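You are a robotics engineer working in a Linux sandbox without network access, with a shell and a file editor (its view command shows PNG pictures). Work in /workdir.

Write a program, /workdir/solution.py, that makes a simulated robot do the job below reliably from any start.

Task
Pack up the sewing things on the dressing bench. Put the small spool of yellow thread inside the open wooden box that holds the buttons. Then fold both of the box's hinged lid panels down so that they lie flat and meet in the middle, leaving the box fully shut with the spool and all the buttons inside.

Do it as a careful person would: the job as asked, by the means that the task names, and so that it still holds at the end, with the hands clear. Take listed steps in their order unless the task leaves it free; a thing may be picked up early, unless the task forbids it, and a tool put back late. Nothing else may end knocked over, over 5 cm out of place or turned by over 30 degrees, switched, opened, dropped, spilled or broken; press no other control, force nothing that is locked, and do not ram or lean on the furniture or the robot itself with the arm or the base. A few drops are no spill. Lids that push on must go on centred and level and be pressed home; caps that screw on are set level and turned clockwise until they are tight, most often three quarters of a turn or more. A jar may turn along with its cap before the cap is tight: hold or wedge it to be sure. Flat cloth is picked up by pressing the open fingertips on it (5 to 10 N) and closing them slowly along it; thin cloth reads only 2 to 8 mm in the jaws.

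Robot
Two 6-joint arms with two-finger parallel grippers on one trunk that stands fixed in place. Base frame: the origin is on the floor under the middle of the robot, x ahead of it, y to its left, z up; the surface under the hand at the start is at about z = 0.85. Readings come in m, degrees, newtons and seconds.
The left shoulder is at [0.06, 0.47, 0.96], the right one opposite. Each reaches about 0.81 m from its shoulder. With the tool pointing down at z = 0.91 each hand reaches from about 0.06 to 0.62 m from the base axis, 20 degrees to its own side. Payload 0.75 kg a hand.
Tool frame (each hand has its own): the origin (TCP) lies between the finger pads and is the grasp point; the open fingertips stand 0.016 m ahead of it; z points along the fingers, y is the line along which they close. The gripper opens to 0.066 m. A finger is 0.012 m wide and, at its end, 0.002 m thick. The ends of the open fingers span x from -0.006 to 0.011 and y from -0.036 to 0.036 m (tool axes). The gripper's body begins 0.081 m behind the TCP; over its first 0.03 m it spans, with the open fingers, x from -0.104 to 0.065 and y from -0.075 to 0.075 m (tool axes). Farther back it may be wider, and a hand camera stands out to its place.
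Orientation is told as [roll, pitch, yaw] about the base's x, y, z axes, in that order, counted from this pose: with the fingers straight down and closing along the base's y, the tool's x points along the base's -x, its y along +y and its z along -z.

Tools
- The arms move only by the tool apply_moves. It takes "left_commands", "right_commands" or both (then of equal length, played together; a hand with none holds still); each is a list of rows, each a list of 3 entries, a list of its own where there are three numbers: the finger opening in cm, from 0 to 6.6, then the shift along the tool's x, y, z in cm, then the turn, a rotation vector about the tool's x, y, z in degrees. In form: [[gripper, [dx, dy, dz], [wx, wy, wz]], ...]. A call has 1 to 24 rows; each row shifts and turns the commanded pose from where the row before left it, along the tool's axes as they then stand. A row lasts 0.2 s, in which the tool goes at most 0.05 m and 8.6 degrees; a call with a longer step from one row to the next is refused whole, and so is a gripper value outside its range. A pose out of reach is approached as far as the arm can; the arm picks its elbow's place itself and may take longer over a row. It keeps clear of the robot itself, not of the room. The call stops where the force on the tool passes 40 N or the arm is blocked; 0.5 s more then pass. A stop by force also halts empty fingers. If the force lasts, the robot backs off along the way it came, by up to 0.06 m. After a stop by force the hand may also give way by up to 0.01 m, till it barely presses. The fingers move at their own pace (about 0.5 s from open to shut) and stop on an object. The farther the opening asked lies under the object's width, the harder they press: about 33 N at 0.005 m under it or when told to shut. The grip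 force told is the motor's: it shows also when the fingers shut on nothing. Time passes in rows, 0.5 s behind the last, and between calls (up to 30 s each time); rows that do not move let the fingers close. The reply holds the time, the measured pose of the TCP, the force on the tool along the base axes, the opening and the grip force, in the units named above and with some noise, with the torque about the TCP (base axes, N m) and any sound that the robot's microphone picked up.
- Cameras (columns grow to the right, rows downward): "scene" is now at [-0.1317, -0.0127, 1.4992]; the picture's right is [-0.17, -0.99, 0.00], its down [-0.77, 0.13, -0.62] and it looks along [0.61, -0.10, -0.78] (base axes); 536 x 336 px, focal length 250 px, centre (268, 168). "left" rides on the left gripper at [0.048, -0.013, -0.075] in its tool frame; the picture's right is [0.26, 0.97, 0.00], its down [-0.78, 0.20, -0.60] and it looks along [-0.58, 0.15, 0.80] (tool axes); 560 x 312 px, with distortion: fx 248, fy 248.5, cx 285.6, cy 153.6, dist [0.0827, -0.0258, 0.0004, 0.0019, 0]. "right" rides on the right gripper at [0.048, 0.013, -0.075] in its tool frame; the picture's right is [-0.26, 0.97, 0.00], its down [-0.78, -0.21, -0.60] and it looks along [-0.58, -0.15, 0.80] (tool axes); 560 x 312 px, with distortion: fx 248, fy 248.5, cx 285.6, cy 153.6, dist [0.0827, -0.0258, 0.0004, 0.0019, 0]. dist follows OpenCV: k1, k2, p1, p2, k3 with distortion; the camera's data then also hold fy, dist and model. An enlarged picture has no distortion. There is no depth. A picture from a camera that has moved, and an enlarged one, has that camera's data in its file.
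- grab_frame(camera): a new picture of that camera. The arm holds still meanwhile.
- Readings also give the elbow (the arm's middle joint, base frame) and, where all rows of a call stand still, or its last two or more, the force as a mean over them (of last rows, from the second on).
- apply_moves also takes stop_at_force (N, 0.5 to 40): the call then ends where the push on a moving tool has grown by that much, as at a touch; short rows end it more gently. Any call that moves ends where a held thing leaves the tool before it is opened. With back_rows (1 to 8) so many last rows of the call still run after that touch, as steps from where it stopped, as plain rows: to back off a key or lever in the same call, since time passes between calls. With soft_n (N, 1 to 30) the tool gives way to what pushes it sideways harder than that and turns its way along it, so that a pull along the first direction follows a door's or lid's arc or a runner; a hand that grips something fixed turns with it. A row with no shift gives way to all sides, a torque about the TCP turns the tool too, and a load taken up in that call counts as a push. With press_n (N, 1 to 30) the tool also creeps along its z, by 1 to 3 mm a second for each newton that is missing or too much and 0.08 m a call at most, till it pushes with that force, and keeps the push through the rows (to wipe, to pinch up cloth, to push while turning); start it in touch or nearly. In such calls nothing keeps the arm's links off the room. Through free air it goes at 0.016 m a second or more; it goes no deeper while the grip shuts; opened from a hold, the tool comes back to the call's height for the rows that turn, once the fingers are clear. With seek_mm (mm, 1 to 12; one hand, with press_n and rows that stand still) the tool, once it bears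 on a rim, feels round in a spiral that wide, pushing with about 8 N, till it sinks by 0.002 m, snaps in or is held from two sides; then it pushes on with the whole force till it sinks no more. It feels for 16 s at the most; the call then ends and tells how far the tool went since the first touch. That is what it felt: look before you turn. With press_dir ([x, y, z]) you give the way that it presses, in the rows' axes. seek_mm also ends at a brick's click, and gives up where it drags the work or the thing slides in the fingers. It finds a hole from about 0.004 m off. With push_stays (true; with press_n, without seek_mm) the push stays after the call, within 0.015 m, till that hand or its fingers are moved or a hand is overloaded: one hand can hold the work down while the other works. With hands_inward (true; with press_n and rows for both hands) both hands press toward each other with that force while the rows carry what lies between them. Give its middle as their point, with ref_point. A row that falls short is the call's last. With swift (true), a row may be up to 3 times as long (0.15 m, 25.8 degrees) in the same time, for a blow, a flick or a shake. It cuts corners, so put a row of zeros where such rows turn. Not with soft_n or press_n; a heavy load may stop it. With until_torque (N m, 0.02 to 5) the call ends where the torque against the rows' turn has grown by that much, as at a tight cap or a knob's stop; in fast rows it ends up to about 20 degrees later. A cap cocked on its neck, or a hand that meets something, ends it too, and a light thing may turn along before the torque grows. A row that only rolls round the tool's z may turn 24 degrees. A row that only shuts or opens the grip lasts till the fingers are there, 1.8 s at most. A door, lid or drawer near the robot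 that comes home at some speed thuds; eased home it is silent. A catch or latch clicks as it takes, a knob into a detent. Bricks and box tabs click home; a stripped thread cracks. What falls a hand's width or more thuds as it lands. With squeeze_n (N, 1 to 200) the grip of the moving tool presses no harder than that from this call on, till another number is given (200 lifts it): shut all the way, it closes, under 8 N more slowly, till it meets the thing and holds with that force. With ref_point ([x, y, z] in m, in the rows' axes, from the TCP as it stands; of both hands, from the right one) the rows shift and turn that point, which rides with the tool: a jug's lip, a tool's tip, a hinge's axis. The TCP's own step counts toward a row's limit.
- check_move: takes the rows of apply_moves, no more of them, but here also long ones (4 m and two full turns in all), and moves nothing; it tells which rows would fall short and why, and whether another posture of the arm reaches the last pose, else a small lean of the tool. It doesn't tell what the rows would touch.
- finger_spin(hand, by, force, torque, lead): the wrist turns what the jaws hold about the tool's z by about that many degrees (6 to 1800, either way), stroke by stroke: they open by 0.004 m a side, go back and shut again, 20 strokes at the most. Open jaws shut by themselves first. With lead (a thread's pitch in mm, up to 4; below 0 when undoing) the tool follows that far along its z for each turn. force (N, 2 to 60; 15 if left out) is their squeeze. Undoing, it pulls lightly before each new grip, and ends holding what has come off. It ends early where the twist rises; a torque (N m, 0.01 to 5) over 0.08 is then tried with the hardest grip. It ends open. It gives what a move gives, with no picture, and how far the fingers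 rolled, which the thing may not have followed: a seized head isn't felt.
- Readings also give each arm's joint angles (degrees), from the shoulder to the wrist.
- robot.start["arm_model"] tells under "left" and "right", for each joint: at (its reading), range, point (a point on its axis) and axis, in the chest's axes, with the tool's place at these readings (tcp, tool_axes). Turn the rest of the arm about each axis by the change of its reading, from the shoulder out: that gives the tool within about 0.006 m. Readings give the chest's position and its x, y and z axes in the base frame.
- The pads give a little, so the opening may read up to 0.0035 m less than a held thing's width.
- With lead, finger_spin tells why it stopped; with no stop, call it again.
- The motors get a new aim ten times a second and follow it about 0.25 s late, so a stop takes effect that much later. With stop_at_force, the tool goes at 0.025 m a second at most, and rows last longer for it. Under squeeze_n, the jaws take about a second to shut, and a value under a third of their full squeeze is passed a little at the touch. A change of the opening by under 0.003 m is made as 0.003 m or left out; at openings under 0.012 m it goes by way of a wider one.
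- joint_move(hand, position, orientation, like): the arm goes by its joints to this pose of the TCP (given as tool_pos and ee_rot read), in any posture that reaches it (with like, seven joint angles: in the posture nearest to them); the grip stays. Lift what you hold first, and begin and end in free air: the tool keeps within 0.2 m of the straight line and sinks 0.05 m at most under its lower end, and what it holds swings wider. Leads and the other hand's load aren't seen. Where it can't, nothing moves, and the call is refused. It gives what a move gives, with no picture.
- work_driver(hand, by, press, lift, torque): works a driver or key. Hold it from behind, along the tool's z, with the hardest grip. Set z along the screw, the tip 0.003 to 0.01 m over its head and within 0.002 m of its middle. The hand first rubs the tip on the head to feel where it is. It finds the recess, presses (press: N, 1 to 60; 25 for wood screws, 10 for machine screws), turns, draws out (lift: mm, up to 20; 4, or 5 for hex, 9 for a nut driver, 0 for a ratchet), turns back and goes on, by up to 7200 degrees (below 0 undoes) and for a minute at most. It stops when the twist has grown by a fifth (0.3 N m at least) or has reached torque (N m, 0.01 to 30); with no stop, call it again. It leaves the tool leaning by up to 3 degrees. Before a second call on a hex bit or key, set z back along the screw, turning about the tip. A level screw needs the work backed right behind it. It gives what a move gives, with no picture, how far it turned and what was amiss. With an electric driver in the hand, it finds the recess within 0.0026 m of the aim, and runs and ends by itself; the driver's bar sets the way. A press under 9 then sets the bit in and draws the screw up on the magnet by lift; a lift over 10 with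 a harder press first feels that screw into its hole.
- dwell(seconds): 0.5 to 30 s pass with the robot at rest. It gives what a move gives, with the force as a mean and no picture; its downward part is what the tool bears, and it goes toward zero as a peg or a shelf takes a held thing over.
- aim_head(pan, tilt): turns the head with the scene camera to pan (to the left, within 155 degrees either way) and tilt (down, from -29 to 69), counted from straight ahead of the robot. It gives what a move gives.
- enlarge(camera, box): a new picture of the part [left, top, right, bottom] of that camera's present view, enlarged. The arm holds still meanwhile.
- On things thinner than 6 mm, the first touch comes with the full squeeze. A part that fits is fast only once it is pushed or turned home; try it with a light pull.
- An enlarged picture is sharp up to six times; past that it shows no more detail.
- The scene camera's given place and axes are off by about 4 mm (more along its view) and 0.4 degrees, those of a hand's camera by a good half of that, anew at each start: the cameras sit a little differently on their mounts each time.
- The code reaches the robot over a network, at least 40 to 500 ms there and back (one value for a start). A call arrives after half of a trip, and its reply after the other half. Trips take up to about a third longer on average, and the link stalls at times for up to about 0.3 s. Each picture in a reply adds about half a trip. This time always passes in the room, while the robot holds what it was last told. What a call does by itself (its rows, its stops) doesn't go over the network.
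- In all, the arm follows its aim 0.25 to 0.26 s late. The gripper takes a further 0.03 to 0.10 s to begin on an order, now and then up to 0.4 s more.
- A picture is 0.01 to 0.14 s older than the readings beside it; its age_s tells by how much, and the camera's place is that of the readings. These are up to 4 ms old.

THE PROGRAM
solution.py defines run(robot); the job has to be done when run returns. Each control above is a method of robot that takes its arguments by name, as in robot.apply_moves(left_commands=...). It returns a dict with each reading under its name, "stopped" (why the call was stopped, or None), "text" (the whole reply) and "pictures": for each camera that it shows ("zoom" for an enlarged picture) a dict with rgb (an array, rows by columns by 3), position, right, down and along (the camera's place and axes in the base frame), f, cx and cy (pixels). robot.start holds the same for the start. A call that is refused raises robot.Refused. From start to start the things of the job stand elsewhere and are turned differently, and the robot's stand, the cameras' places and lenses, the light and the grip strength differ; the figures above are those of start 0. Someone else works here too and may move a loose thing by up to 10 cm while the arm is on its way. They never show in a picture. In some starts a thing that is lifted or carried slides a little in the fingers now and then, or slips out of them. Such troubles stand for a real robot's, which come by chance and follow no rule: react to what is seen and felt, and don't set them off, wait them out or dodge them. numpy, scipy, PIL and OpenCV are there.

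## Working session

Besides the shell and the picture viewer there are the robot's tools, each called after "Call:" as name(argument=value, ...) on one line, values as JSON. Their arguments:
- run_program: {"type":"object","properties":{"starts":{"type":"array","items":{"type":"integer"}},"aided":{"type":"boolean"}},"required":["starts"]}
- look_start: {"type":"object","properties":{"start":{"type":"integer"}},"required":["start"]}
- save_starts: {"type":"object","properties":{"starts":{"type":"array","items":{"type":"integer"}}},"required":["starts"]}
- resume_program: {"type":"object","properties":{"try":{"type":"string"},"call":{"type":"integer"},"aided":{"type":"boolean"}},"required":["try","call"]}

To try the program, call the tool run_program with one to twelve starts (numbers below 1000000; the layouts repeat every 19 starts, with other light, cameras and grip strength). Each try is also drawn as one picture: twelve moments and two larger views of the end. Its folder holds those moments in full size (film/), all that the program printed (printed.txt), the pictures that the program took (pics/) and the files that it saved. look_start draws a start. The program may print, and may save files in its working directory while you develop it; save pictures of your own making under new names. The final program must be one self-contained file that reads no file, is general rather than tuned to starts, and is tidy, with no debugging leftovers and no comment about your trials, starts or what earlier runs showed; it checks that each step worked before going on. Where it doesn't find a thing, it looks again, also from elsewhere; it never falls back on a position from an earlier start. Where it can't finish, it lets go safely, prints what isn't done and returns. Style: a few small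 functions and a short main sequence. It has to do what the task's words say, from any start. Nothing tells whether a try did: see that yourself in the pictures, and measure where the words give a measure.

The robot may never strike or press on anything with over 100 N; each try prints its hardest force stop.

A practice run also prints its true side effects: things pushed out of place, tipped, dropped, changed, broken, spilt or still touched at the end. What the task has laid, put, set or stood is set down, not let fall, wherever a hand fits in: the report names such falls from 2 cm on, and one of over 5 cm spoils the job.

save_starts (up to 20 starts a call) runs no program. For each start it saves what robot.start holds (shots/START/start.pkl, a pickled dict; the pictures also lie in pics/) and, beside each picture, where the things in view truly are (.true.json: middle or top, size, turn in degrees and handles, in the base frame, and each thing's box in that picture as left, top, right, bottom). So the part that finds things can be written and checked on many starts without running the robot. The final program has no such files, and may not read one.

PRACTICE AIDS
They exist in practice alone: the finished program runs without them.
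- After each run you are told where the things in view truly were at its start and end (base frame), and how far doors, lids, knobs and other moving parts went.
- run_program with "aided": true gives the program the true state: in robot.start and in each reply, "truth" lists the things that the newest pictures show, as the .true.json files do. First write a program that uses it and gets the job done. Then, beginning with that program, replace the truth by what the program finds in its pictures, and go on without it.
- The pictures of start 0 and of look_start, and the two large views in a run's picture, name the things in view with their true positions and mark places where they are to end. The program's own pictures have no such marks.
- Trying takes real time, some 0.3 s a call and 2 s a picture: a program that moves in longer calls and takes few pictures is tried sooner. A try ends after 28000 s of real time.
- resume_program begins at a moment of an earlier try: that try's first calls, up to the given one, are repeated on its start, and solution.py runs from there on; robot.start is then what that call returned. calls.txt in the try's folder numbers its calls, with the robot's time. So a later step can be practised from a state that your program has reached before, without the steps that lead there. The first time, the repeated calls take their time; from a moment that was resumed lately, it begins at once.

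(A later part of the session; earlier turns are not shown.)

```bash
mkdir -p /workdir/src; cd /workdir/src; cat > a_head.py <<'E'
"""Put the spool of yellow thread into the button box, then fold both lids shut.

A hand pose is [x, y, z, heading, lean]: the fingers close along a level line,
and their tips lean from straight down toward the heading (metres, degrees).
"""
from collections import namedtuple
from itertools import product

import cv2
import numpy as np
from scipy.optimize import minimize
from scipy.spatial.transform import Rotation

BENCH = 0.85
HALF_LENGTH, HALF_WIDTH, RIM, BOARD = 0.13, 0.08, BENCH + 0.07, 0.006
SPOOL_RADIUS, SPOOL_LENGTH = 0.015, 0.044
SHOULDER = {"left": np.array([0.06, 0.47, 0.96]), "right": np.array([0.06, -0.47, 0.96])}
UPPER_ARM, FOREARM, WRIST, FINGERTIP, REACH = 0.306, 0.3, 0.2, 0.016, 0.59
OPEN, AJAR = 0.066, 0.052
LEANS = (0, 12, 24, 34, 44, -20, -35)
UP = np.array([0.0, 0.0, 1.0])
DOWN_FRAME = np.diag([-1.0, 1.0, -1.0])

Box = namedtuple("Box", "x y heading lids")   # lids: opening angles of lid 0 and lid 1
Spool = namedtuple("Spool", "centre axis")


class Trouble(Exception):
    """A step did not go as planned."""

E
cat > b_geom.py <<'E'

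# ---------------------------------------------------------------- shapes

def level(heading):
    return np.array([np.cos(np.radians(heading)), np.sin(np.radians(heading)), 0.0])


def tool_frames(poses):
    poses = np.atleast_2d(poses)
    angles = np.c_[-poses[:, 4], poses[:, 3]]
    return Rotation.from_euler("yz", angles, degrees=True).as_matrix() @ DOWN_FRAME


def backed_off(pose, distance):
    return np.r_[pose[:3] - distance * tool_frames(pose)[0, :, 2], pose[3:]]


def lid_frame(box, lid, angle):
    """The hinge's middle, and axes toward the free edge, along the hinge and off the outer face."""
    out = level(box.heading + 180 * lid)
    sin, cos = np.sin(np.radians(angle)), np.cos(np.radians(angle))
    hinge = np.array([box.x, box.y, RIM]) + HALF_LENGTH * out
    return hinge, np.c_[sin * UP - cos * out, np.cross(out, UP), cos * UP + sin * out]


def box_blocks(box, lids=(0, 1)):
    """The box's walls, lids and knobs, each as (centre, axes, half sizes)."""
    axes = np.c_[level(box.heading), level(box.heading + 90), UP]
    middle, height = np.array([box.x, box.y, (BENCH + RIM) / 2]), (RIM - BENCH) / 2
    blocks = []
    for axis, sign in product((0, 1), (1, -1)):
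        half = np.array([HALF_LENGTH, HALF_WIDTH, height])
        centre = middle + sign * (half[axis] - BOARD / 2) * axes[:, axis]
        half[axis] = BOARD / 2
        blocks.append((centre, axes, half))
    for lid in lids:
        hinge, frame = lid_frame(box, lid, box.lids[lid])
        half = np.array([HALF_LENGTH / 2, HALF_WIDTH, BOARD / 2])
        blocks.append((hinge + frame @ [half[0], 0, half[2]], frame, half))
        blocks.append((hinge + frame @ [0.11, 0, 0.015], frame, np.full(3, 0.008)))
    return blocks


def distance_to(blocks, points):
    gaps = [np.abs((points - centre) @ axes) - half for centre, axes, half in blocks]
    return np.min([np.linalg.norm(np.maximum(gap, 0), axis=-1) for gap in gaps], axis=0)


def hand_balls(opening, holding):
    """Balls (x, y, z, radius) in the tool frame that cover the gripper and what it holds."""
    rods = [((0, 0, -0.11, 0.035), (0, 0, -WRIST, 0.04), 4)]
    for side in (1, -1):
        y = side * opening / 2
        for tip, root in ((0.009, 0.015), (-0.004, -0.015)):
            rods.append(((tip, y, 0.014, 0.003), (root, y + side * 0.014, -0.055, 0.013), 7))
        rods += [((side * 0.01, -0.062, -0.088, 0.017), (side * 0.01, 0.062, -0.088, 0.017), 7),
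                 ((0.025, 0, -0.085, 0.013), (0.053, side * 0.013, -0.08, 0.013), 2),
                 ((-0.035, 0, -0.12, 0.025), (-0.085, side * 0.005, -0.125, 0.028), 3)]
    if holding:
        rods.append(((0, 0, 0, 0.02), (0, 0, 0.014, 0.022), 2))
    return np.vstack([np.linspace(*rod) for rod in rods])


# ---------------------------------------------------------------- planning

def bearing(side, point):
    offset = np.asarray(point)[..., :2] - SHOULDER[side][:2]
    return np.degrees(np.arctan2(offset[..., 1], offset[..., 0]))


def arm_posture(side, poses):
    """Wrist and elbow for each pose, and whether the joints get there with some to spare."""
    frames = tool_frames(poses)
    wrist = poses[:, :3] - WRIST * frames[:, :, 2]
    span = np.linalg.norm(wrist - SHOULDER[side], axis=1, keepdims=True)
    along = (wrist - SHOULDER[side]) / span
    hinge = np.cross(UP, along) / np.hypot(along[:, :1], along[:, 1:2])
    part = (span ** 2 + UPPER_ARM ** 2 - FOREARM ** 2) / (2 * span)
    rise = np.sqrt(np.maximum(UPPER_ARM ** 2 - part ** 2, 0))
    elbow = SHOULDER[side] + part * along + rise * np.cross(along, hinge)
    bend = np.sum((wrist - elbow) * frames[:, :, 2], axis=1) / FOREARM
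    twist = np.abs(poses[:, 3] - bearing(side, wrist))
    fine = (span[:, 0] < REACH) & (span[:, 0] > 0.2) & (bend > -0.53) & (bend < 0.95) & (twist < 140)
    return wrist, elbow, fine


def risks(side, poses, blocks, opening, holding=False):
    """For each pose a cost that grows near an obstacle; infinite at a touch or out of reach."""
    wrist, elbow, fine = arm_posture(side, poses)
    balls = hand_balls(opening, holding)
    hand = poses[:, None, :3] + balls[:, :3] @ tool_frames(poses).transpose(0, 2, 1)
    forearm = np.linspace(wrist, elbow, 9, axis=1)
    body = balls[:, 2] < -0.04
    room = np.min([(distance_to(blocks, hand) - balls[:, 3]).min(axis=1),
                   distance_to(blocks, forearm).min(axis=1) - 0.04,
                   (hand[:, body, 2] - balls[body, 3]).min(axis=1) - BENCH], axis=0)
    return np.where(fine & (room > 0.004), (np.maximum(0.035 - room, 0) / 0.015) ** 2, np.inf)


def within_reach(side, pose):
    """The pose, leaning as much more as it takes for the arm to get there."""
    poses = pose + np.outer(np.arange(0, 60, 2), [0, 0, 0, 0, 1])
    wrist, _, fine = arm_posture(side, poses)
    return poses[np.argmax(fine & (np.linalg.norm(wrist - SHOULDER[side], axis=1) < REACH - 0.008))]


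def in_steps(way, stride):
    """Poses along the way, at most the stride and 7 degrees apart."""
    poses = [way[0]]
    for a, b in zip(way, way[1:]):
        count = max(np.linalg.norm((b - a)[:3]) / stride, np.linalg.norm((b - a)[3:]) / 7)
        poses += list(np.linspace(a, b, int(np.ceil(count)) + 1)[1:])
    return np.array(poses)


def plan_route(side, start, goal, box, opening, holding=False):
    """A short, low way from start to goal that stays clear of the box, over it or round it."""
    blocks, best = box_blocks(box), (np.inf, None)
    middle = (start + goal) / 2
    corners = [np.array([box.x, box.y]) + 0.2 * level(box.heading + turn)[:2]
               for turn in range(0, 360, 30)]
    for height, via in product((0.99, 1.04, 1.09, 1.12), [middle[:2]] + corners):
        stops = [np.r_[xy, max(pose[2], height), pose[3:]]
                 for xy, pose in ((start[:2], start), (via, middle), (goal[:2], goal))]
        way = [start] + [within_reach(side, stop) for stop in stops] + [goal]
        cost = 10 * np.linalg.norm(np.diff(way, axis=0)[:, :3], axis=1).sum()
        if holding:
            cost += 30 * max(min(start[0], goal[0]) - via[0], 0)
        if cost < best[0]:
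            cost += risks(side, in_steps(way, 0.02)[1:], blocks, opening, holding).sum()
            best = min(best, (cost, way), key=lambda option: option[0])
    if best[1] is None:
        raise Trouble(f"the {side} hand has no clear way past the box")
    return best[1][1:]


def rate_holds(side, points, box, axis=UP, holding=False):
    """For each lean, the best (cost, pose) in which to take or leave the spool at one of the points."""
    options = []
    for lean in LEANS:
        poses = []
        for point in points:
            ahead = bearing(side, point)
            if axis[2] > 0.5:
                turns = np.arange(-135, 136, 15)
            else:
                turns = (np.degrees(np.arctan2(axis[1], axis[0])) - ahead) % 90 + np.arange(-180, 180, 90)
            poses += [[*point, ahead + turn, lean] for turn in turns]
        poses = np.array(poses)
        back = np.c_[tool_frames(poses)[:, :, 2], np.zeros((len(poses), 2))]
        cost = np.max([risks(side, poses - distance * back, box_blocks(box), AJAR, holding)
                       for distance in (0, 0.03, 0.06, 0.09)], axis=0)
        cost += ((poses[:, 3] - bearing(side, poses)) / 150) ** 2 + (lean / 60) ** 2 + 0.3 * (lean < 0)
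        options.append((cost.min(), poses[cost.argmin()]))
    return options


def best_pair(takes, leaves):
    """The cheapest (cost, side, take pose, leave pose) with one hand and one lean."""
    return min(((take[0] + leave[0], side, take[1], leave[1])
                for side in SHOULDER for take, leave in zip(takes[side], leaves[side])),
               key=lambda option: option[0])


def plan_lid(side, box, lid):
    """(cost, way) for the shut fingertips to come behind a lid and fold it down beside its knob."""
    hinge, frame = lid_frame(box, lid, 0)
    beside = 0.045 * np.sign((SHOULDER[side] - hinge) @ frame[:, 1])
    angles = np.linspace(box.lids[lid] + 10, 8, 12)
    best = (np.inf, None)
    for gap, turn in product((0.025, 0.045, 0.065, 0.085), (0, -30, 30, -60, 60)):
        tips = [hinge + lid_frame(box, lid, angle)[1] @ [0.103, beside, BOARD] for angle in angles]
        tips.insert(0, tips[0] + gap * lid_frame(box, lid, min(angles[0], 90))[1][:, 2])
        way = np.array([within_reach(side, np.r_[tip + FINGERTIP * UP, bearing(side, tip) + turn, 0])
                        for tip in tips])
        way[:, :3] -= FINGERTIP * (tool_frames(way)[:, :, 2] + UP)
        cost = (risks(side, way[:1], box_blocks(box), 0)[0]
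                + risks(side, way, box_blocks(box, [1 - lid]), 0).max()
                + (way[:, 4].max() / 25) ** 2 + (turn / 60) ** 2 + 5 * gap)
        best = min(best, (cost, list(way)), key=lambda option: option[0])
    return best

E
cd /workdir; cat > lay.py <<'E'
import json,pickle,numpy as np
def truth(s):
    T={}
    for c in ['scene','left','right']:
        for t in json.load(open(f'/workdir/shots/{s}/pics/000_{c}.true.json'))['things']: T.setdefault(t['name'],t)
    return T
E
cat > tplan.py <<'E'
import time
exec(open('src/a_head.py').read()+open('src/b_geom.py').read())
from lay import truth
np.set_printoptions(precision=3,suppress=True,linewidth=200)
PARK={s:np.array([0.28,SHOULDER[s][1],1.15,0,0]) for s in SHOULDER}
for s in range(19):
    T=truth(s);b=T['button box'];box=Box(*b['centre'][:2],b['yaw'],(100,100));t0=time.time()
    p=np.array(T['thread spool']['centre']);p[2]=0.88
    takes={h:rate_holds(h,[p],box) for h in SHOULDER}
    spots=[np.array([box.x,box.y,0.886])+u*level(box.heading) for u in (0,0.036,-0.036)]
    leaves={h:rate_holds(h,spots,box,holding=True) for h in SHOULDER}
    c,h,a,b=best_pair(takes,leaves)
    print(s,round(c,2),h,a[3:],b[3:],'take',np.array([o[0] for o in takes['right']]).round(1),'leave',np.array([o[0] for o in leaves['right']]).round(1))
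    if np.isfinite(c):
        try: print('   carry',np.array(plan_route(h,backed_off(a,.09),backed_off(b,.1),box,0.03,True))[1])
        except Trouble as e: print('   ',e)
    o=sorted([(plan_lid(h,box,l)[0]+min(plan_lid(k,box._replace(lids=(0,100) if l==0 else (100,0)),1-l)[0] for k in SHOULDER),h,l) for h in SHOULDER for l in (0,1)])
    _,h,l=o[0];c1,w=plan_lid(h,box,l)
    b2=box._replace(lids=(0,100) if l==0 else (100,0));c2,k=min((plan_lid(k,b2,1-l)[0],k) for k in SHOULDER);w2=plan_lid(k,b2,1-l)[1]
    print('   lids',h,l,round(c1,1),w[0],w[-1][3:],k,round(c2,1),w2[0],w2[-1][3:],round(time.time()-t0,1))
    plan_route(h,PARK[h],w[0],box,0);plan_route(k,PARK[k],w2[0],b2,0)
E
python3 tplan.py
```

```text
0 0.09 right [14.132  0.   ] [25.53  0.  ] take [0.  0.  0.2 0.3 0.6 0.4 0.7] leave [0.1 0.6 1.2 3.9 inf 1.2 2.8]
   carry [ 0.52  -0.153  1.04  19.831 14.   ]
   lids right 1 0.3 [ 0.289 -0.242  1.031 44.9    0.   ] [58.681  0.   ] left 0.5 [  0.342   0.187   1.031 -45.164   0.   ] [-61.099   0.   ] 1.3
1 2.31 right [-52.902 -20.   ] [184.794 -20.   ] take [inf inf 1.4 0.4 0.6 0.9 0.9] leave [inf 1.  2.2 inf inf 1.4 3.2]
    the right hand has no clear way past the box
   lids left 0 0.3 [  0.224   0.262   1.031 -51.765   0.   ] [-63.005   0.   ] right 0.5 [ 0.306 -0.161  1.031 51.43   0.   ] [66.858  0.   ] 1.3
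2 0.61 right [-0.442  0.   ] [22.445  0.   ] take [0.6 0.2 0.3 0.4 0.6 0.9 1. ] leave [0.  0.7 1.3 2.5 inf 1.4 3. ]
   carry [ 0.316 -0.168  1.12  11.002  0.   ]
   lids left 0 0.4 [  0.312   0.152   1.031 -51.555   0.   ] [-61.949   8.   ] right 0.5 [ 0.35  -0.278  1.031 33.513  0.   ] [54.119  0.   ] 1.2
3 inf left [-200.249    0.   ] [-85.046   0.   ] take [0.  0.  0.2 0.4 0.6 0.4 0.7] leave [inf inf inf inf inf inf inf]
   lids left 1 8.3 [  0.643   0.155   1.025 -58.886  50.   ] [-63.645   0.   ] left 0.5 [  0.22    0.285   1.031 -49.291   0.   ] [-35.788   0.   ] 1.5
4 2.33 right [-102.134  -20.   ] [ 11.739 -20.   ] take [inf inf 3.7 1.8 0.6 1.6 0.9] leave [0.  0.7 1.4 1.9 inf 0.7 2.2]
   carry [  0.317  -0.217   1.12  -45.198 -20.   ]
   lids left 0 0.5 [  0.229   0.11    1.031 -64.831   0.   ] [-70.297  10.   ] right 0.5 [ 0.289 -0.318  1.031 33.514  0.   ] [58.894  0.   ] 1.4
5 0.0 right [4.626 0.   ] [63.243  0.   ] take [0.  0.  0.2 0.4 0.6 0.4 0.6] leave [0.  0.8 1.4 2.  inf 2.5 inf]
   carry [ 0.258 -0.19   0.99  33.934  0.   ]
   lids left 1 0.3 [  0.17    0.184   1.031 -69.024   0.   ] [-58.84   0.  ] right 0.5 [ 0.43  -0.172  1.031 38.836  0.   ] [61.343  0.   ] 1.3
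6 7.14 right [-82.167 -35.   ] [182.204 -35.   ] take [inf inf inf inf 3.7 inf 4.2] leave [0.  0.7 1.3 2.3 inf 1.4 3. ]
   carry [  0.294  -0.259   1.09   50.018 -27.   ]
   lids right 1 0.4 [ 0.351 -0.299  1.031 30.42   0.   ] [51.803  0.   ] left 0.8 [  0.329   0.132   1.031 -51.492   0.   ] [-62.031  14.   ] 1.3
7 0.38 right [27.013  0.   ] [13.193  0.   ] take [0.  0.  0.2 0.4 0.6 0.4 0.7] leave [0.4 0.7 1.6 inf inf 1.8 3.1]
   carry [ 0.471 -0.152  1.04  20.103  4.   ]
   lids right 1 0.2 [ 0.225 -0.177  1.031 60.529  0.   ] [63.198  0.   ] left 0.4 [  0.387   0.223   1.031 -37.053   0.   ] [-58.554   0.   ] 1.3
8 4.4 right [-68.309 -20.   ] [166.967 -20.   ] take [inf inf 3.1 0.5 0.6 1.1 1.1] leave [inf 1.7 3.9 inf inf 3.3 inf]
    the right hand has no clear way past the box
   lids right 0 0.3 [ 0.205 -0.129  1.031 66.957  0.   ] [66.636  4.   ] left 0.4 [  0.381   0.266   1.031 -32.524   0.   ] [-56.907   0.   ] 1.4
9 0.01 right [8.105 0.   ] [45.755  0.   ] take [0.  0.  0.2 0.4 0.6 0.4 0.6] leave [0.  0.8 1.4 1.9 inf 1.7 3.6]
   carry [ 0.347 -0.218  1.12  26.93   0.   ]
   lids left 0 0.2 [  0.185   0.166   1.031 -67.675   0.   ] [-66.706   0.   ] right 0.4 [ 0.367 -0.226  1.031 38.476  0.   ] [61.106  0.   ] 1.6
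10 1.44 right [-23.263 -20.   ] [-23.462 -20.   ] take [3.  1.  1.5 0.6 0.6 0.6 0.7] leave [0.1 0.6 0.9 2.5 inf 0.9 2.5]
   carry [  0.468  -0.27    0.99  -23.363 -20.   ]
   lids right 1 0.3 [ 0.223 -0.3    1.031 46.202  0.   ] [56.289  0.   ] left 0.9 [  0.377   0.103   1.031 -49.176   0.   ] [-65.208  14.   ] 1.4
11 1.0 right [19.809 12.   ] [82.979 12.   ] take [0.  0.  0.2 0.3 0.6 0.4 0.7] leave [inf 1.  2.6 3.8 inf 2.8 5.7]
    the right hand has no clear way past the box
   lids left 0 0.4 [  0.115   0.161   1.031 -79.868   0.   ] [-54.025   0.   ] left 2.8 [  0.56    0.114   1.028 -65.866  34.   ] [-78.66   0.  ] 1.4
12 0.04 right [15.835  0.   ] [20.987  0.   ] take [0.  0.  0.2 0.4 0.6 0.4 0.7] leave [0.  0.6 1.  2.5 inf 0.8 2.9]
   carry [ 0.349 -0.244  1.12  18.411  0.   ]
   lids right 1 0.3 [ 0.299 -0.307  1.031 34.234  0.   ] [53.791  0.   ] left 0.7 [  0.337   0.123   1.031 -51.405   0.   ] [-63.952  14.   ] 1.3
13 0.05 right [36.873  0.   ] [25.289  0.   ] take [0.  0.  0.2 0.4 0.6 0.5 0.7] leave [0.  0.7 1.4 1.9 inf 0.7 2.9]
   carry [ 0.33  -0.223  1.12  31.081  0.   ]
   lids left 1 0.5 [  0.255   0.123   1.031 -60.678   0.   ] [-67.766   8.   ] right 0.5 [ 0.308 -0.306  1.031 33.556  0.   ] [57.274  0.   ] 1.3
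14 inf left [-200.586    0.   ] [-42.82   0.  ] take [0.  0.  0.2 0.4 0.6 0.4 0.7] leave [inf inf inf inf inf inf inf]
   lids left 0 0.5 [  0.154   0.112   1.031 -75.214   0.   ] [-45.526   0.   ] left 0.5 [  0.517   0.347   1.031 -15.043   0.   ] [-36.845   0.   ] 1.3
15 2.86 right [-34.325 -20.   ] [-68.651 -20.   ] take [0.  0.  0.2 0.3 0.6 0.7 1. ] leave [inf inf 2.8 3.4 inf 2.2 4.3]
    the right hand has no clear way past the box
   lids left 0 1.9 [  0.553   0.164   1.03  -62.082  22.   ] [-76.308   0.   ] left 0.4 [  0.126   0.129   1.031 -79.129   0.   ] [-52.465   0.   ] 1.3
16 1.32 right [-47.865 -20.   ] [  7.547 -20.   ] take [4.4 3.5 0.3 0.4 0.6 0.7 0.8] leave [0.  0.6 1.1 1.7 inf 0.7 2.7]
   carry [  0.345  -0.238   1.12  -20.159 -20.   ]
   lids left 1 0.7 [  0.257   0.095   1.031 -62.301   0.   ] [-68.003  16.   ] right 0.5 [ 0.324 -0.331  1.031 27.696  0.   ] [53.995  0.   ] 1.4
17 0.15 right [32.716  0.   ] [47.61  0.  ] take [0.  0.  0.2 0.4 0.6 0.4 0.6] leave [0.2 0.7 1.4 3.8 inf 1.4 3.2]
   carry [ 0.334 -0.136  1.12  40.163  0.   ]
   lids left 0 0.3 [  0.209   0.241   1.031 -56.955   0.   ] [-65.482   0.   ] right 0.5 [ 0.299 -0.182  1.031 50.376  0.   ] [67.014  0.   ] 1.6
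18 0.06 right [20.298  0.   ] [85.792  0.   ] take [0.  0.  0.2 0.4 0.6 0.4 0.6] leave [0.1 0.5 1.  3.5 inf 1.2 2.8]
   carry [ 0.352 -0.2    0.99  53.045  0.   ]
   lids right 1 0.3 [ 0.179 -0.174  1.031 68.142  0.   ] [52.804  0.   ] left 1.7 [  0.54    0.109   1.029 -36.961  26.   ] [-56.725   0.   ] 1.4
```

```bash
cd /workdir/src; python3 - <<'E'
s=open('b_geom.py').read()
s=s.replace('''    """For each pose a cost that grows near an obstacle; infinite at a touch or out of reach."""''','''    """For each pose a cost that grows near an obstacle, and jumps at a touch or out of reach."""''')
s=s.replace('''    return np.where(fine & (room > 0.004), (np.maximum(0.035 - room, 0) / 0.015) ** 2, np.inf)''','''    return (np.maximum(0.035 - room, 0) / 0.015) ** 2 + NO_WAY * (room < 0.003) + NO_WAY * ~fine''')
a=s.index('def plan_route');b=s.index('def rate_holds')
s=s[:a]+'''def plan_route(side, start, goal, box, opening, holding=False):
    """A short, low way from start to goal that stays clear of the box, over it or round it."""
    blocks, best = box_blocks(box), (np.inf, None)
    middle = (start + goal) / 2
    detours = [np.array([box.x, box.y]) + radius * level(box.heading + turn)[:2]
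               for radius, turn in product((0.19, 0.26), range(0, 360, 30))]
    for height, xy, ahead in product((0.93, 1.01, 1.06, 1.12), [middle[:2]] + detours, (0, 1)):
        via = np.r_[xy, 0, bearing(side, xy), 0] if ahead else np.r_[xy, 0, middle[3:]]
        stops = [np.r_[stop[:2], max(stop[2], height), stop[3:]] for stop in (start, via, goal)]
        if height < 1 and max(start[2], goal[2]) > 1:
            continue
        stops[1][2] = max(height, min(start[2], goal[2]))
        way = [start] + [within_reach(side, stop) for stop in stops] + [goal]
        cost = np.linalg.norm(np.diff(way, axis=0) * [20, 20, 40, 0.01, 0.02], axis=1).sum()
        if holding:
            cost += 60 * max(min(start[0], goal[0]) - xy[0], 0)
        if cost < best[0]:
            cost += risks(side, in_steps(way, 0.02)[1:], blocks, opening, holding).sum()
            best = min(best, (cost, way), key=lambda option: option[0])
    return best[1][1:]


'''+s[b:]
s=s.replace("for distance in (0, 0.03, 0.06, 0.09)]","for distance in np.linspace(0, HOVER, 4)]")
s=s.replace('''def plan_lid''','''def plan_transfer(spool, box, bare):
    """(side, take pose, leave pose, into the box?): straight in, or first to a handier spot."""
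    grip = max(spool.centre[2] + 0.008, BENCH + 0.022)
    takes = {side: rate_holds(side, [np.r_[spool.centre[:2], grip]], box, spool.axis)
             for side in SHOULDER}
    grip -= BOARD * inside(box, spool.centre)
    spots = [np.array([box.x, box.y, grip + BOARD]) + along * level(box.heading)
             for along in (0, 0.036, -0.036, 0.072, -0.072)]
    leaves = {side: rate_holds(side, spots, box, holding=True) for side in SHOULDER}
    options = [(*best_pair(takes, leaves), True)]
    for xy in bare if options[0][0] > DETOUR else []:
        holds = {side: rate_holds(side, [np.r_[xy, grip]], box) for side in SHOULDER}
        cost, *first = best_pair(takes, holds)
        cost += DETOUR + best_pair(holds, leaves)[0] + np.linalg.norm(xy - spool.centre[:2])
        options.append((cost, *first, False))
    cost, *plan = min(options, key=lambda option: option[0])
    if cost > NO_WAY:
        raise Trouble("no hand can get at the spool")
    return plan


def plan_lid''')
s=s.replace('''def distance_to''','''def inside(box, point):
    offset = point - [box.x, box.y, 0]
    return (abs(offset @ level(box.heading)) < HALF_LENGTH
            and abs(offset @ level(box.heading + 90)) < HALF_WIDTH)


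def distance_to''')
open('b_geom.py','w').write(s)
s=open('a_head.py').read()
s=s.replace('LEANS =','HOVER = 0.09\nDETOUR, NO_WAY = 5, 100    # planning costs\nLEANS =')
open('a_head.py','w').write(s)
E
cat > d_motion.py <<'E'

# ---------------------------------------------------------------- moving

class Hand:
    """One arm. It keeps count of the commanded pose, which the soft joints trail."""

    def __init__(self, robot, side):
        self.robot, self.side, self.opening = robot, side, OPEN
        self.home = np.array([0.28, SHOULDER[side][1], 1.15, 0, 0])
        self.read(robot.start)
        self.aim_at_reading(robot.start)

    def read(self, reply):
        self.position = np.array(reply[f"{self.side}_tool_pos"])
        self.width = reply[f"{self.side}_grip_width"]

    def aim_at_reading(self, reply):
        angles = reply[f"{self.side}_ee_rot"]
        self.frame = Rotation.from_euler("xyz", angles, degrees=True).as_matrix() @ DOWN_FRAME
        ahead = bearing(self.side, self.position)
        self.aim = np.r_[self.position, ahead + (angles[2] - ahead + 180) % 360 - 180, -angles[1]]

    def play(self, rows):
        reply = self.robot.apply_moves(**{f"{self.side}_commands": rows})
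        self.read(reply)
        DBG(self, reply)
        if reply["stopped"] or "out of reach" in reply["text"]:
            self.aim_at_reading(reply)
            raise Trouble(f"the {self.side} hand stopped short: {reply['stopped'] or 'out of reach'}")

    def move(self, way, stride=0.03):
        poses = in_steps([self.aim, *way], stride)[1:]
        for first in range(0, len(poses), 24):
            rows = []
            for pose in poses[first:first + 24]:
                frame = tool_frames(pose)[0]
                shift = 100 * (pose - self.aim)[:3] @ self.frame
                turn = Rotation.from_matrix(self.frame.T @ frame).as_rotvec(degrees=True)
                rows.append([100 * self.opening, shift.tolist(), turn.tolist()])
                self.aim, self.frame = pose, frame
            self.play(rows)

    def shift(self, by, stride=0.01):
        self.move([self.aim + np.r_[by, 0, 0]], stride)

    def settle(self, pose, stride=0.012):
        """Go to a nearby pose, and make up for what the arm trails."""
        self.move([pose + np.r_[np.clip(self.aim[:3] - self.position, -0.008, 0.008) * [1, 1, 0], 0, 0, 0]], stride)
        for _ in range(3):
            miss = pose[:3] - self.position
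            if np.linalg.norm(miss) < 0.002 or np.linalg.norm(self.aim[:3] + miss - pose[:3]) > 0.02:
                break
            self.shift(miss)

    def travel(self, goal, box, holding=False):
        way = plan_route(self.side, self.aim, goal, box, self.opening + 0.03 * holding, holding)
        self.move(way, 0.02 if holding else 0.03)

    def grip(self, opening):
        self.opening = opening
        self.play([[100 * opening, [0, 0, 0], [0, 0, 0]]] * 3)

    def touch_down(self, lowest):
        """Sink in small steps until the hand no longer follows."""
        heights = [self.position[2]]
        while len(heights) < 3 or heights[-3] - heights[-1] > 0.0012:
            if heights[-1] < lowest:
                raise Trouble(f"the {self.side} hand found nothing to rest on")
            self.shift(-0.003 * UP)
            heights.append(self.position[2])

    def holds_spool(self):
        return self.opening == 0 and 0.018 < self.width < SPOOL_LENGTH + 0.006

    def look(self):
        return self.robot.grab_frame(camera=self.side)["pictures"][self.side]

E
cat > e_aided.py <<'E'

import json
LAST={}
def DBG(h,r):
    LAST['r']=r
    ex=[l for l in r['text'].splitlines() if not l.startswith(('left_','right_','clock','chest','head','left joints','right joints'))]
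    print(' ',r['clock'],h.side[0],h.aim.round(3),'lag',((h.position-h.aim[:3])*1e3).round(0),'w',h.width,'F',r[h.side+'_contact_force'],ex or '')
KNOWN={}
LOG=[]
def absorb(r,cam):
    for t in r['truth']: KNOWN[t['name']]=t
    p=r['pictures'][cam];LOG.append((cam,p,{t['name']:t for t in r['truth']}))
    import pickle;pickle.dump(LOG,open('log.pkl','wb'))
def t_box():
    b=KNOWN['button box'];return Box(*b['centre'][:2],b['yaw'],(KNOWN['button box right lid']['now'],KNOWN['button box left lid']['now']))
def t_spool():
    t=KNOWN['thread spool'];print('SPOOL',t)
    return Spool(np.array(t['centre']),UP if t['tilt']<45 else level(t['yaw']))
def survey(robot):
    absorb(robot.grab_frame(camera='scene'),'scene')
    r=robot.grab_frame(camera='scene') if False else None
    c=LOG[-1][1];b=t_box()
    for p,h in ((np.array([b.x,b.y,0.94]),0.26),(t_spool().centre,0.13)):
        d=p-c['position'];z=d@c['along'];u,v=c['cx']+c['f']*d@c['right']/z,c['cy']+c['f']*d@c['down']/z;w=h*c['f']/z
        absorb(robot.enlarge(camera='scene',box=[int(max(u-w,0)),int(max(v-w*.7,0)),int(min(u+w,536)),int(min(v+w*.7,336))]),'zoom')
    b=t_box()
    bare=[np.array([x,y]) for x in (0.29,0.33,0.37) for y in np.arange(-0.4,0.3,0.05) if distance_to(box_blocks(b),np.array([x,y,0.9]))>0.09]
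    return b,t_spool(),bare

def take_spool(hand,pose,spool,box):
    hand.grip(AJAR)
    hand.travel(backed_off(pose,HOVER),box)
    for d in (0.04,0,None):
        absorb(hand.robot.grab_frame(camera=hand.side),hand.side)
        seen=t_spool()
        if np.linalg.norm(seen.centre-spool.centre)>0.02: raise Trouble('moved')
        if d is not None: hand.settle(backed_off(pose,d))
    hand.grip(0)
    hand.move([backed_off(pose,HOVER)],0.012)
    if not hand.holds_spool(): raise Trouble('missed')

def leave_spool(hand,pose,box):
    hand.travel(backed_off(pose,HOVER),box,True)
    if not hand.holds_spool(): raise Trouble('lost')
    absorb(hand.robot.grab_frame(camera='scene'),'scene')
    hand.settle(backed_off(pose,0.04))
    hand.move([hand.aim+pose-backed_off(pose,0.04)+[0,0,0.012,0,0]],0.008)
    hand.touch_down(pose[2]-0.015)
    print('set down at',hand.position-pose[:3])
    hand.shift(0.003*UP)
    hand.grip(AJAR)
    hand.move([backed_off(pose,HOVER)],0.012)
    absorb(hand.robot.grab_frame(camera=hand.side),hand.side);t_spool()

def fold(hand,way,box,lid):
    hand.grip(0)
    hand.travel(way[0],box)
    absorb(hand.robot.grab_frame(camera='scene'),'scene')
    hand.move(way[1:],0.012)
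    flat=RIM+BOARD+FINGERTIP*np.cos(np.radians(way[-1][4]))
    hand.touch_down(flat-0.015)
    print('lid down at',hand.position[2]-flat)
    hand.move([backed_off(way[-1],0.06)],0.02)

def run(robot):
    np.set_printoptions(suppress=True,linewidth=200)
    hands={s:Hand(robot,s) for s in SHOULDER}
    for h in hands.values(): h.move([h.home])
    robot.aim_head(pan=0,tilt=52)
    for _ in range(6):
        box,spool,bare=survey(robot)
        if inside(box,spool.centre): break
        side,take,leave,final=plan_transfer(spool,box,bare);print('plan',side,take,leave,final)
        hand=hands[side]
        try:
            take_spool(hand,take,spool,box);leave_spool(hand,leave,box)
        except Trouble as t:
            print('TROUBLE',t); hand.grip(AJAR)
            if hand.aim[2]<0.93: hand.move([backed_off(hand.aim,0.07)])
        hand.travel(hand.home,box)
    todo=[0,1]
    while todo:
        def after(l): return box._replace(lids=tuple(0 if k==l else box.lids[k] for k in (0,1)))
        opts=[(plan_lid(s,box,l),s,l) for s in SHOULDER for l in todo]
        (c,way),s,l=min(opts,key=lambda o:o[0][0]+(min(plan_lid(k,after(o[2]),1-o[2])[0] for k in SHOULDER) if len(todo)>1 else 0))
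        print('lid',s,l,c)
        fold(hands[s],way,box,l);box=after(l);todo.remove(l)
        hands[s].travel(hands[s].home,box)
        survey(robot);print(t_box())
E
cat a_head.py b_geom.py d_motion.py e_aided.py > ../solution.py; cd ..
cat > tplan.py <<'E'
import time
exec(open('src/a_head.py').read()+open('src/b_geom.py').read())
from lay import truth
np.set_printoptions(precision=3,suppress=True,linewidth=200)
for s in range(19):
    T=truth(s);b=T['button box'];box=Box(*b['centre'][:2],b['yaw'],(100,100));t0=time.time()
    sp=Spool(np.array(T['thread spool']['centre']),UP)
    bare=[np.array([x,y]) for x in (0.29,0.33,0.37) for y in np.arange(-0.4,0.3,0.05) if distance_to(box_blocks(box),np.array([x,y,0.9]))>0.09]
    h,a,b,f=plan_transfer(sp,box,bare);t1=time.time()
    w=plan_route(h,backed_off(a,HOVER),backed_off(b,HOVER),box,0.03,True)
    print(s,h,a,b,f,'via',w[1],risks(h,in_steps([backed_off(a,HOVER)]+w,0.01),box_blocks(box),0.03,True).max().round(1),round(t1-t0,1),round(time.time()-t1,1))
E
python3 tplan.py
```

```text
0 right [ 0.481 -0.364  0.88  14.132  0.   ] [ 0.36  -0.033  0.886 25.53   0.   ] True via [ 0.512 -0.147  1.01  35.536 10.   ] 0.1 0.3 0.2
1 right [  0.292  -0.172   0.88  -52.902 -20.   ] [  0.309   0.059   0.886 184.794 -20.   ] True via [ 0.113 -0.112  1.01  81.624  0.   ] 100.0 0.2 0.4
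2 right [ 0.256 -0.277  0.88  -0.442  0.   ] [ 0.376 -0.059  0.886 22.445  0.   ] True via [ 0.22  -0.168  1.01  11.002  0.   ] 0.3 0.3 0.1
3 right [ 0.409 -0.287  0.88  27.671  0.   ] [ 0.29  -0.     0.88  63.925  0.   ] False via [ 0.349 -0.144  0.97  45.798  0.   ] 0.0 1.7 0.1
4 right [   0.303   -0.313    0.88  -102.134  -20.   ] [  0.304  -0.098   0.886  11.739 -20.   ] True via [  0.315  -0.217   1.12  -45.198 -20.   ] 0.0 0.3 0.3
5 right [ 0.369 -0.445  0.88   4.626  0.   ] [ 0.3    0.006  0.886 63.243  0.   ] True via [ 0.26  -0.18   1.01  33.934  0.   ] 0.0 0.3 0.1
6 right [  0.342  -0.251   0.88  -82.167 -35.   ] [  0.387  -0.117   0.886 182.204 -35.   ] True via [ 0.342 -0.211  1.12  42.6    0.   ] 1.1 0.9 0.4
7 right [ 0.417 -0.288  0.88  27.013  0.   ] [ 0.335 -0.027  0.886 13.193  0.   ] True via [ 0.465 -0.144  1.01  20.103  0.   ] 0.0 0.3 0.1
8 right [  0.297  -0.17    0.88  -68.309 -20.   ] [  0.319   0.017   0.886 166.967 -20.   ] True via [ 0.487 -0.16   0.965 35.96   0.   ] 2.3 0.2 0.3
9 right [ 0.376 -0.425  0.88   8.105  0.   ] [ 0.317 -0.011  0.886 45.755  0.   ] True via [ 0.208 -0.167  1.01  26.93   0.   ] 0.0 0.2 0.2
10 right [  0.366  -0.348   0.88  -23.263 -20.   ] [  0.342  -0.115   0.886 -23.462 -20.   ] True via [  0.462  -0.263   1.01  -23.363 -20.   ] 0.0 0.2 0.1
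11 right [ 0.457 -0.327  0.88  19.809 12.   ] [ 0.288  0.094  0.886 82.979 12.   ] True via [ 0.363 -0.129  1.01  51.394 12.   ] 0.0 0.3 0.1
12 right [ 0.335 -0.392  0.88  15.835  0.   ] [ 0.363 -0.096  0.886 20.987  0.   ] True via [ 0.576 -0.245  1.01  23.548 12.   ] 0.8 0.3 0.2
13 right [ 0.334 -0.36   0.88  36.873  0.   ] [ 0.326 -0.086  0.886 25.289  0.   ] True via [ 0.33  -0.223  1.12  31.081  0.   ] 0.0 0.3 0.2
14 right [ 0.39  -0.257  0.88  32.84   0.   ] [ 0.37  -0.05   0.88  53.569  0.   ] False via [ 0.38  -0.154  0.97  43.205  0.   ] 0.0 1.4 0.1
15 right [  0.444  -0.14    0.88  -34.325 -20.   ] [  0.308   0.096   0.886 -68.651 -20.   ] True via [  0.357  -0.091   0.965 -51.488 -20.   ] 2.1 0.3 0.1
16 right [  0.3    -0.347   0.88  -47.865 -20.   ] [  0.335  -0.111   0.886   7.547 -20.   ] True via [  0.343  -0.238   1.12  -20.159 -20.   ] 0.0 0.3 0.2
17 right [ 0.362 -0.276  0.88  32.716  0.   ] [ 0.305  0.004  0.886 47.61   0.   ] True via [ 0.352 -0.215  1.12  40.163  0.   ] 0.0 0.3 0.3
18 right [ 0.352 -0.362  0.88  20.298  0.   ] [ 0.353 -0.039  0.886 85.792  0.   ] True via [ 0.352 -0.2    1.01  53.045  0.   ] 0.0 0.3 0.1
```

```bash
cd /workdir/src; sed -i 's/^LEANS = .*/LEANS = (0, 10, 18, 26, 35, 44)/; s/^DETOUR, NO_WAY = 5/DETOUR, NO_WAY = 3/' a_head.py; sed -i 's/ + (lean \/ 60) \*\* 2 + 0.3 \* (lean < 0)/ + (lean \/ 60) ** 2/' b_geom.py; cat a_head.py b_geom.py d_motion.py e_aided.py > ../solution.py; cd ..; python3 tplan.py
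```

```text
0 right [ 0.481 -0.364  0.88  14.132  0.   ] [ 0.36  -0.033  0.886 25.53   0.   ] True via [ 0.512 -0.147  1.01  35.536 10.   ] 0.1 0.2 0.1
1 right [ 0.292 -0.172  0.88  37.098 26.   ] [ 0.295  0.13   0.886 83.579 26.   ] True via [ 0.166 -0.066  1.01  60.339 26.   ] 0.4 0.8 0.2
2 right [ 0.256 -0.277  0.88  -0.442  0.   ] [ 0.376 -0.059  0.886 22.445  0.   ] True via [ 0.22  -0.168  1.01  11.002  0.   ] 0.3 0.2 0.1
3 right [ 0.409 -0.287  0.88  27.671  0.   ] [ 0.29  -0.     0.88  63.925  0.   ] False via [ 0.349 -0.144  0.97  45.798  0.   ] 0.0 1.4 0.1
4 right [ 0.303 -0.313  0.88  62.866 35.   ] [ 0.294 -0.027  0.886 92.174 35.   ] True via [ 0.288 -0.219  1.12  77.52  35.   ] 0.0 0.9 0.2
5 right [ 0.369 -0.445  0.88   4.626  0.   ] [ 0.3    0.006  0.886 63.243  0.   ] True via [ 0.26  -0.18   1.01  33.934  0.   ] 0.0 0.2 0.2
6 right [ 0.342 -0.251  0.88  97.833 44.   ] [  0.37   -0.4     0.88  -17.276  44.   ] False via [ 0.33  -0.347  0.945 24.427  0.   ] 0.2 0.8 0.1
7 right [ 0.417 -0.288  0.88  27.013  0.   ] [ 0.335 -0.027  0.886 13.193  0.   ] True via [ 0.465 -0.144  1.01  20.103  0.   ] 0.0 0.2 0.1
8 right [ 0.297 -0.17   0.88  81.691 35.   ] [ 0.29  -0.25   0.88  13.727 35.   ] False via [ 0.265 -0.242  0.954 47.709 35.   ] 0.0 0.8 0.1
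9 right [ 0.376 -0.425  0.88   8.105  0.   ] [ 0.317 -0.011  0.886 45.755  0.   ] True via [ 0.208 -0.167  1.01  26.93   0.   ] 0.0 0.2 0.2
10 right [ 0.366 -0.348  0.88  36.737 10.   ] [ 0.342 -0.115  0.886 66.538 10.   ] True via [ 0.506 -0.317  1.01  18.943  0.   ] 1.1 0.2 0.2
11 right [ 0.457 -0.327  0.88  19.809 18.   ] [ 0.324  0.09   0.886 34.759 18.   ] True via [ 0.366 -0.131  1.01  27.284 18.   ] 0.0 0.2 0.1
12 right [ 0.335 -0.392  0.88  15.835  0.   ] [ 0.363 -0.096  0.886 20.987  0.   ] True via [ 0.576 -0.245  1.01  23.548 12.   ] 0.8 0.2 0.2
13 right [ 0.334 -0.36   0.88  36.873  0.   ] [ 0.326 -0.086  0.886 25.289  0.   ] True via [ 0.33  -0.223  1.12  31.081  0.   ] 0.0 0.2 0.2
14 right [ 0.39  -0.257  0.88  32.84   0.   ] [ 0.37  -0.05   0.88  53.569  0.   ] False via [ 0.38  -0.154  0.97  43.205  0.   ] 0.0 1.3 0.1
15 right [ 0.444 -0.14   0.88  40.675 18.   ] [ 0.344  0.099  0.886 48.475 18.   ] True via [ 0.374 -0.04   1.01  44.575 18.   ] 0.0 0.3 0.1
16 right [ 0.3   -0.347  0.88  27.135 26.   ] [  0.329  -0.075   0.886 100.678  26.   ] True via [ 0.187 -0.231  1.01  61.993  0.   ] 0.1 0.2 0.2
17 right [ 0.362 -0.276  0.88  32.716  0.   ] [ 0.305  0.004  0.886 47.61   0.   ] True via [ 0.352 -0.215  1.12  40.163  0.   ] 0.0 0.2 0.2
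18 right [ 0.352 -0.362  0.88  20.298  0.   ] [ 0.353 -0.039  0.886 85.792  0.   ] True via [ 0.352 -0.2    1.01  53.045  0.   ] 0.0 0.2 0.1
```

Call:
run_program(starts=[6,3], aided=true)

```text
start 6: the program crashed; ended at 13 s after 9 calls; force stops 0; side effects: none; picture: runs/006_start6/film.png
truly, at the start (base frame, m): thread spool middle [0.342, -0.251, 0.872], turned -26.0 degrees; button box middle [0.385, -0.081, 0.885], turned 93.0 degrees; button box left lid middle [0.392, -0.225, 0.984], turned to 100.0 degrees (shut 0.0, open 100.0); button box right lid middle [0.378, 0.063, 0.984], turned to 100.0 degrees (shut 0.0, open 100.0); coat button middle [0.369, -0.172, 0.858], turned -87.0 degrees; coat button middle [0.357, -0.136, 0.858], turned -87.0 degrees; coat button middle [0.366, -0.1, 0.858], turned -87.0 degrees; coat button middle [0.419, -0.17, 0.858], turned -87.0 degrees; coat button middle [0.407, -0.134, 0.858], turned -87.0 degrees; coat button middle [0.354, -0.064, 0.858], turned -87.0 degrees; coat button middle [0.416, -0.098, 0.858], turned -87.0 degrees; coat button middle [0.404, -0.062, 0.858], turned -87.0 degrees; coat button middle [0.363, -0.028, 0.858], turned -87.0 degrees; coat button middle [0.413, -0.026, 0.858], turned -87.0 degrees; coat button middle [0.351, 0.008, 0.858], turned -87.0 degrees; coat button middle [0.401, 0.01, 0.858], turned -87.0 degrees
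truly, at the end (base frame, m): thread spool middle [0.342, -0.251, 0.872], turned -26.0 degrees; button box middle [0.385, -0.081, 0.885], turned 93.0 degrees; button box left lid middle [0.392, -0.225, 0.984], turned to 100.0 degrees (shut 0.0, open 100.0); button box right lid middle [0.378, 0.063, 0.984], turned to 100.0 degrees (shut 0.0, open 100.0); coat button middle [0.369, -0.172, 0.858], turned -87.0 degrees; coat button middle [0.419, -0.17, 0.858], turned -87.0 degrees; coat button middle [0.357, -0.136, 0.858], turned -87.0 degrees; coat button middle [0.407, -0.134, 0.858], turned -87.0 degrees; soother middle [0.567, -0.258, 0.863], turned -110.0 degrees; press-on nail stand middle [0.57, -0.365, 0.858], turned -90.0 degrees; coat button middle [0.416, -0.098, 0.858], turned -87.0 degrees; teeth drawer middle [0.507, -0.281, 0.706], slid to 0.0 (shut 0.0, open 0.38); comb middle [0.57, -0.115, 0.852], turned -92.0 degrees; coat button middle [0.401, 0.01, 0.858], turned -87.0 degrees; toothbrush middle [0.625, -0.12, 0.857], turned -85.0 degrees; small heated roller middle [0.575, 0.45, 0.88], turned 180.0 degrees
truly, parts that move: button box left lid turns from 0 (shut) to 100 (open) degrees: 100 at the start, 100 to 100 on the way, 100 at the end; button box right lid turns from 0 (shut) to 100 (open) degrees: 100 at the start, 100 to 100 on the way, 100 at the end; make-up mirror glass turns from 0 (shut) to 40 (open) degrees: 0 at the start, 0 to 0 on the way, 0 at the end; teeth drawer slides from 0 (shut) to 380 (open) mm: 0 at the start, 0 to 0 on the way, 0 at the end
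  0.9 l [0.28 0.47 1.15 0.   0.  ] lag [ 4.  0. -1.] w 0.0661 F [11.3, 2.0, 10.8] 
  3.4 r [ 0.28 -0.47  1.15  0.    0.  ] lag [ 4.  1. -2.] w 0.0661 F [10.2, 1.2, 5.2] 
SPOOL {'name': 'thread spool', 'centre': [0.342, -0.251, 0.872], 'size': [0.03, 0.029, 0.044], 'yaw': -26.0, 'tilt': 0, 'foot_top_z': [0.85, 0.894]}
SPOOL {'name': 'thread spool', 'centre': [0.342, -0.251, 0.872], 'size': [0.03, 0.029, 0.044], 'yaw': -26.0, 'tilt': 0, 'foot_top_z': [0.85, 0.894]}
plan right [ 0.342      -0.251       0.88       97.83276127 44.        ] [  0.37        -0.4          0.88       -17.27564431  44.        ] False
  8.1 r [ 0.28 -0.47  1.15  0.    0.  ] lag [ 2.  0. -2.] w 0.0521 F [9.9, 2.3, 9.6] 
  12.7 r [ 0.351 -0.313  0.945 97.833 44.   ] lag [1. 1. 6.] w 0.0521 F [3.1, 0.1, 8.3] 
SPOOL {'name': 'thread spool', 'centre': [0.342, -0.251, 0.872], 'size': [0.03, 0.029, 0.044], 'yaw': -26.0, 'tilt': 0, 'foot_top_z': [0.85, 0.894]}
Traceback (most recent call last):
  File "solution.py", line 395, in run
    take_spool(hand,take,spool,box);leave_spool(hand,leave,box)
    ~~~~~~~~~~^^^^^^^^^^^^^^^^^^^^^
  File "solution.py", line 356, in take_spool
    if d is not None: hand.settle(backed_off(pose,d))
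                      ~~~~~~~~~~~^^^^^^^^^^^^^^^^^^^^
  File "solution.py", line 290, in settle
    self.move([pose + np.r_[np.clip(self.aim[:3] - self.position, -0.008, 0.008) * [1, 1, 0], 0, 0, 0]], stride)
               ~~~~~^~~~~~~~~~~~~~~~~~~~~~~~~~~~~~~~~~~~~~~~~~~~~~~~~~~~~~~~~~~~~~~~~~~~~~~~~~~~~~~~~~
ValueError: operands could not be broadcast together with shapes (5,) (6,)

start 3: the program crashed; ended at 15 s after 9 calls; force stops 0; side effects: none; picture: runs/006_start3/film.png
truly, at the start (base frame, m): thread spool middle [0.409, -0.287, 0.872], turned 140.0 degrees; button box middle [0.411, 0.175, 0.885], turned 162.0 degrees; button box left lid middle [0.549, 0.13, 0.984], turned to 100.0 degrees (shut 0.0, open 100.0); button box right lid middle [0.274, 0.22, 0.984], turned to 100.0 degrees (shut 0.0, open 100.0); coat button middle [0.316, 0.174, 0.858], turned -18.0 degrees; coat button middle [0.332, 0.222, 0.858], turned -18.0 degrees; coat button middle [0.354, 0.173, 0.858], turned -18.0 degrees; coat button middle [0.369, 0.22, 0.858], turned -18.0 degrees; coat button middle [0.385, 0.152, 0.858], turned -18.0 degrees; coat button middle [0.4, 0.199, 0.858], turned -18.0 degrees; coat button middle [0.422, 0.15, 0.858], turned -18.0 degrees; coat button middle [0.437, 0.198, 0.858], turned -18.0 degrees; coat button middle [0.453, 0.13, 0.858], turned -18.0 degrees; coat button middle [0.469, 0.177, 0.858], turned -18.0 degrees; coat button middle [0.49, 0.128, 0.858], turned -18.0 degrees; coat button middle [0.506, 0.176, 0.858], turned -18.0 degrees
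truly, at the end (base frame, m): thread spool middle [0.409, -0.287, 0.872], turned 140.0 degrees; button box middle [0.411, 0.175, 0.885], turned 162.0 degrees; button box left lid middle [0.549, 0.13, 0.984], turned to 100.0 degrees (shut 0.0, open 100.0); button box right lid middle [0.274, 0.22, 0.984], turned to 100.0 degrees (shut 0.0, open 100.0); gel brush middle [0.595, -0.348, 0.855], turned -90.0 degrees; press-on nail middle [0.62, -0.247, 0.867], turned -90.0 degrees; press-on nail middle [0.62, -0.231, 0.867], turned -90.0 degrees; press-on nail middle [0.62, -0.215, 0.867], turned -90.0 degrees; press-on nail stand middle [0.62, -0.215, 0.858], turned -90.0 degrees; press-on nail middle [0.62, -0.199, 0.867], turned -90.0 degrees; press-on nail middle [0.62, -0.183, 0.867], turned -90.0 degrees; soother middle [0.617, -0.108, 0.863], turned -110.0 degrees; nail gel pot middle [0.675, -0.355, 0.86], turned -90.0 degrees; nail gel pot lid middle [0.665, -0.415, 0.854], turned 180.0 degrees; teeth drawer middle [0.557, -0.131, 0.706], slid to 0.0 (shut 0.0, open 0.38); make-up mirror button middle [0.609, -0.544, 0.869], slid to -0.0 (shut 0.0, open 0.003)
truly, parts that move: button box left lid turns from 0 (shut) to 100 (open) degrees: 100 at the start, 100 to 100 on the way, 100 at the end; button box right lid turns from 0 (shut) to 100 (open) degrees: 100 at the start, 100 to 100 on the way, 100 at the end; make-up mirror glass turns from 0 (shut) to 40 (open) degrees: 0 at the start, 0 to 0 on the way, 0 at the end; make-up mirror button slides from 0 (shut) to 3 (open) mm: -0 at the start, -0 to -0 on the way, -0 at the end; teeth drawer slides from 0 (shut) to 380 (open) mm: 0 at the start, 0 to 0 on the way, 0 at the end
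  2.6 l [0.28 0.47 1.15 0.   0.  ] lag [ 4.  3. -2.] w 0.066 F [11.7, -1.7, 8.1] 
  6.2 r [ 0.28 -0.47  1.15  0.    0.  ] lag [ 4.  1. -4.] w 0.066 F [10.2, 1.6, 5.5] 
SPOOL {'name': 'thread spool', 'centre': [0.409, -0.287, 0.872], 'size': [0.03, 0.029, 0.044], 'yaw': 140.0, 'tilt': 0, 'foot_top_z': [0.85, 0.894]}
SPOOL {'name': 'thread spool', 'centre': [0.409, -0.287, 0.872], 'size': [0.03, 0.029, 0.044], 'yaw': 140.0, 'tilt': 0, 'foot_top_z': [0.85, 0.894]}
plan right [ 0.409      -0.287       0.88       27.67050792  0.        ] [ 0.29       -0.          0.88       63.92464442  0.        ] False
  11.6 r [ 0.28 -0.47  1.15  0.    0.  ] lag [ 3. -1. -4.] w 0.052 F [7.4, -0.5, 2.7] 
  14.8 r [ 0.409 -0.287  0.97  27.671  0.   ] lag [-0.  1.  7.] w 0.052 F [1.8, 0.0, 6.2] 
SPOOL {'name': 'thread spool', 'centre': [0.409, -0.287, 0.872], 'size': [0.03, 0.029, 0.044], 'yaw': 140.0, 'tilt': 0, 'foot_top_z': [0.85, 0.894]}
Traceback (most recent call last):
  File "solution.py", line 395, in run
    take_spool(hand,take,spool,box);leave_spool(hand,leave,box)
    ~~~~~~~~~~^^^^^^^^^^^^^^^^^^^^^
  File "solution.py", line 356, in take_spool
    if d is not None: hand.settle(backed_off(pose,d))
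                      ~~~~~~~~~~~^^^^^^^^^^^^^^^^^^^^
  File "solution.py", line 290, in settle
    self.move([pose + np.r_[np.clip(self.aim[:3] - self.position, -0.008, 0.008) * [1, 1, 0], 0, 0, 0]], stride)
               ~~~~~^~~~~~~~~~~~~~~~~~~~~~~~~~~~~~~~~~~~~~~~~~~~~~~~~~~~~~~~~~~~~~~~~~~~~~~~~~~~~~~~~~
ValueError: operands could not be broadcast together with shapes (5,) (6,)
```

```bash
cd /workdir/src; python3 - <<'E'
s=open('d_motion.py').read()
s=s.replace('''        self.move([pose + np.r_[np.clip(self.aim[:3] - self.position, -0.008, 0.008) * [1, 1, 0], 0, 0, 0]], stride)
''','''        self.move([pose + np.r_[np.clip(self.aim[:3] - self.position, -0.01, 0.01), 0, 0]], stride)
''')
open('d_motion.py','w').write(s)
s=open('e_aided.py').read()
s=s.replace("import json\n","import json,builtins\ndef print(*a):\n    with open('dbg.txt','a') as f: builtins.print(*a,file=f)\n")
open('e_aided.py','w').write(s)
E
cat a_head.py b_geom.py d_motion.py e_aided.py > ../solution.py
```

```text
(no output)
```

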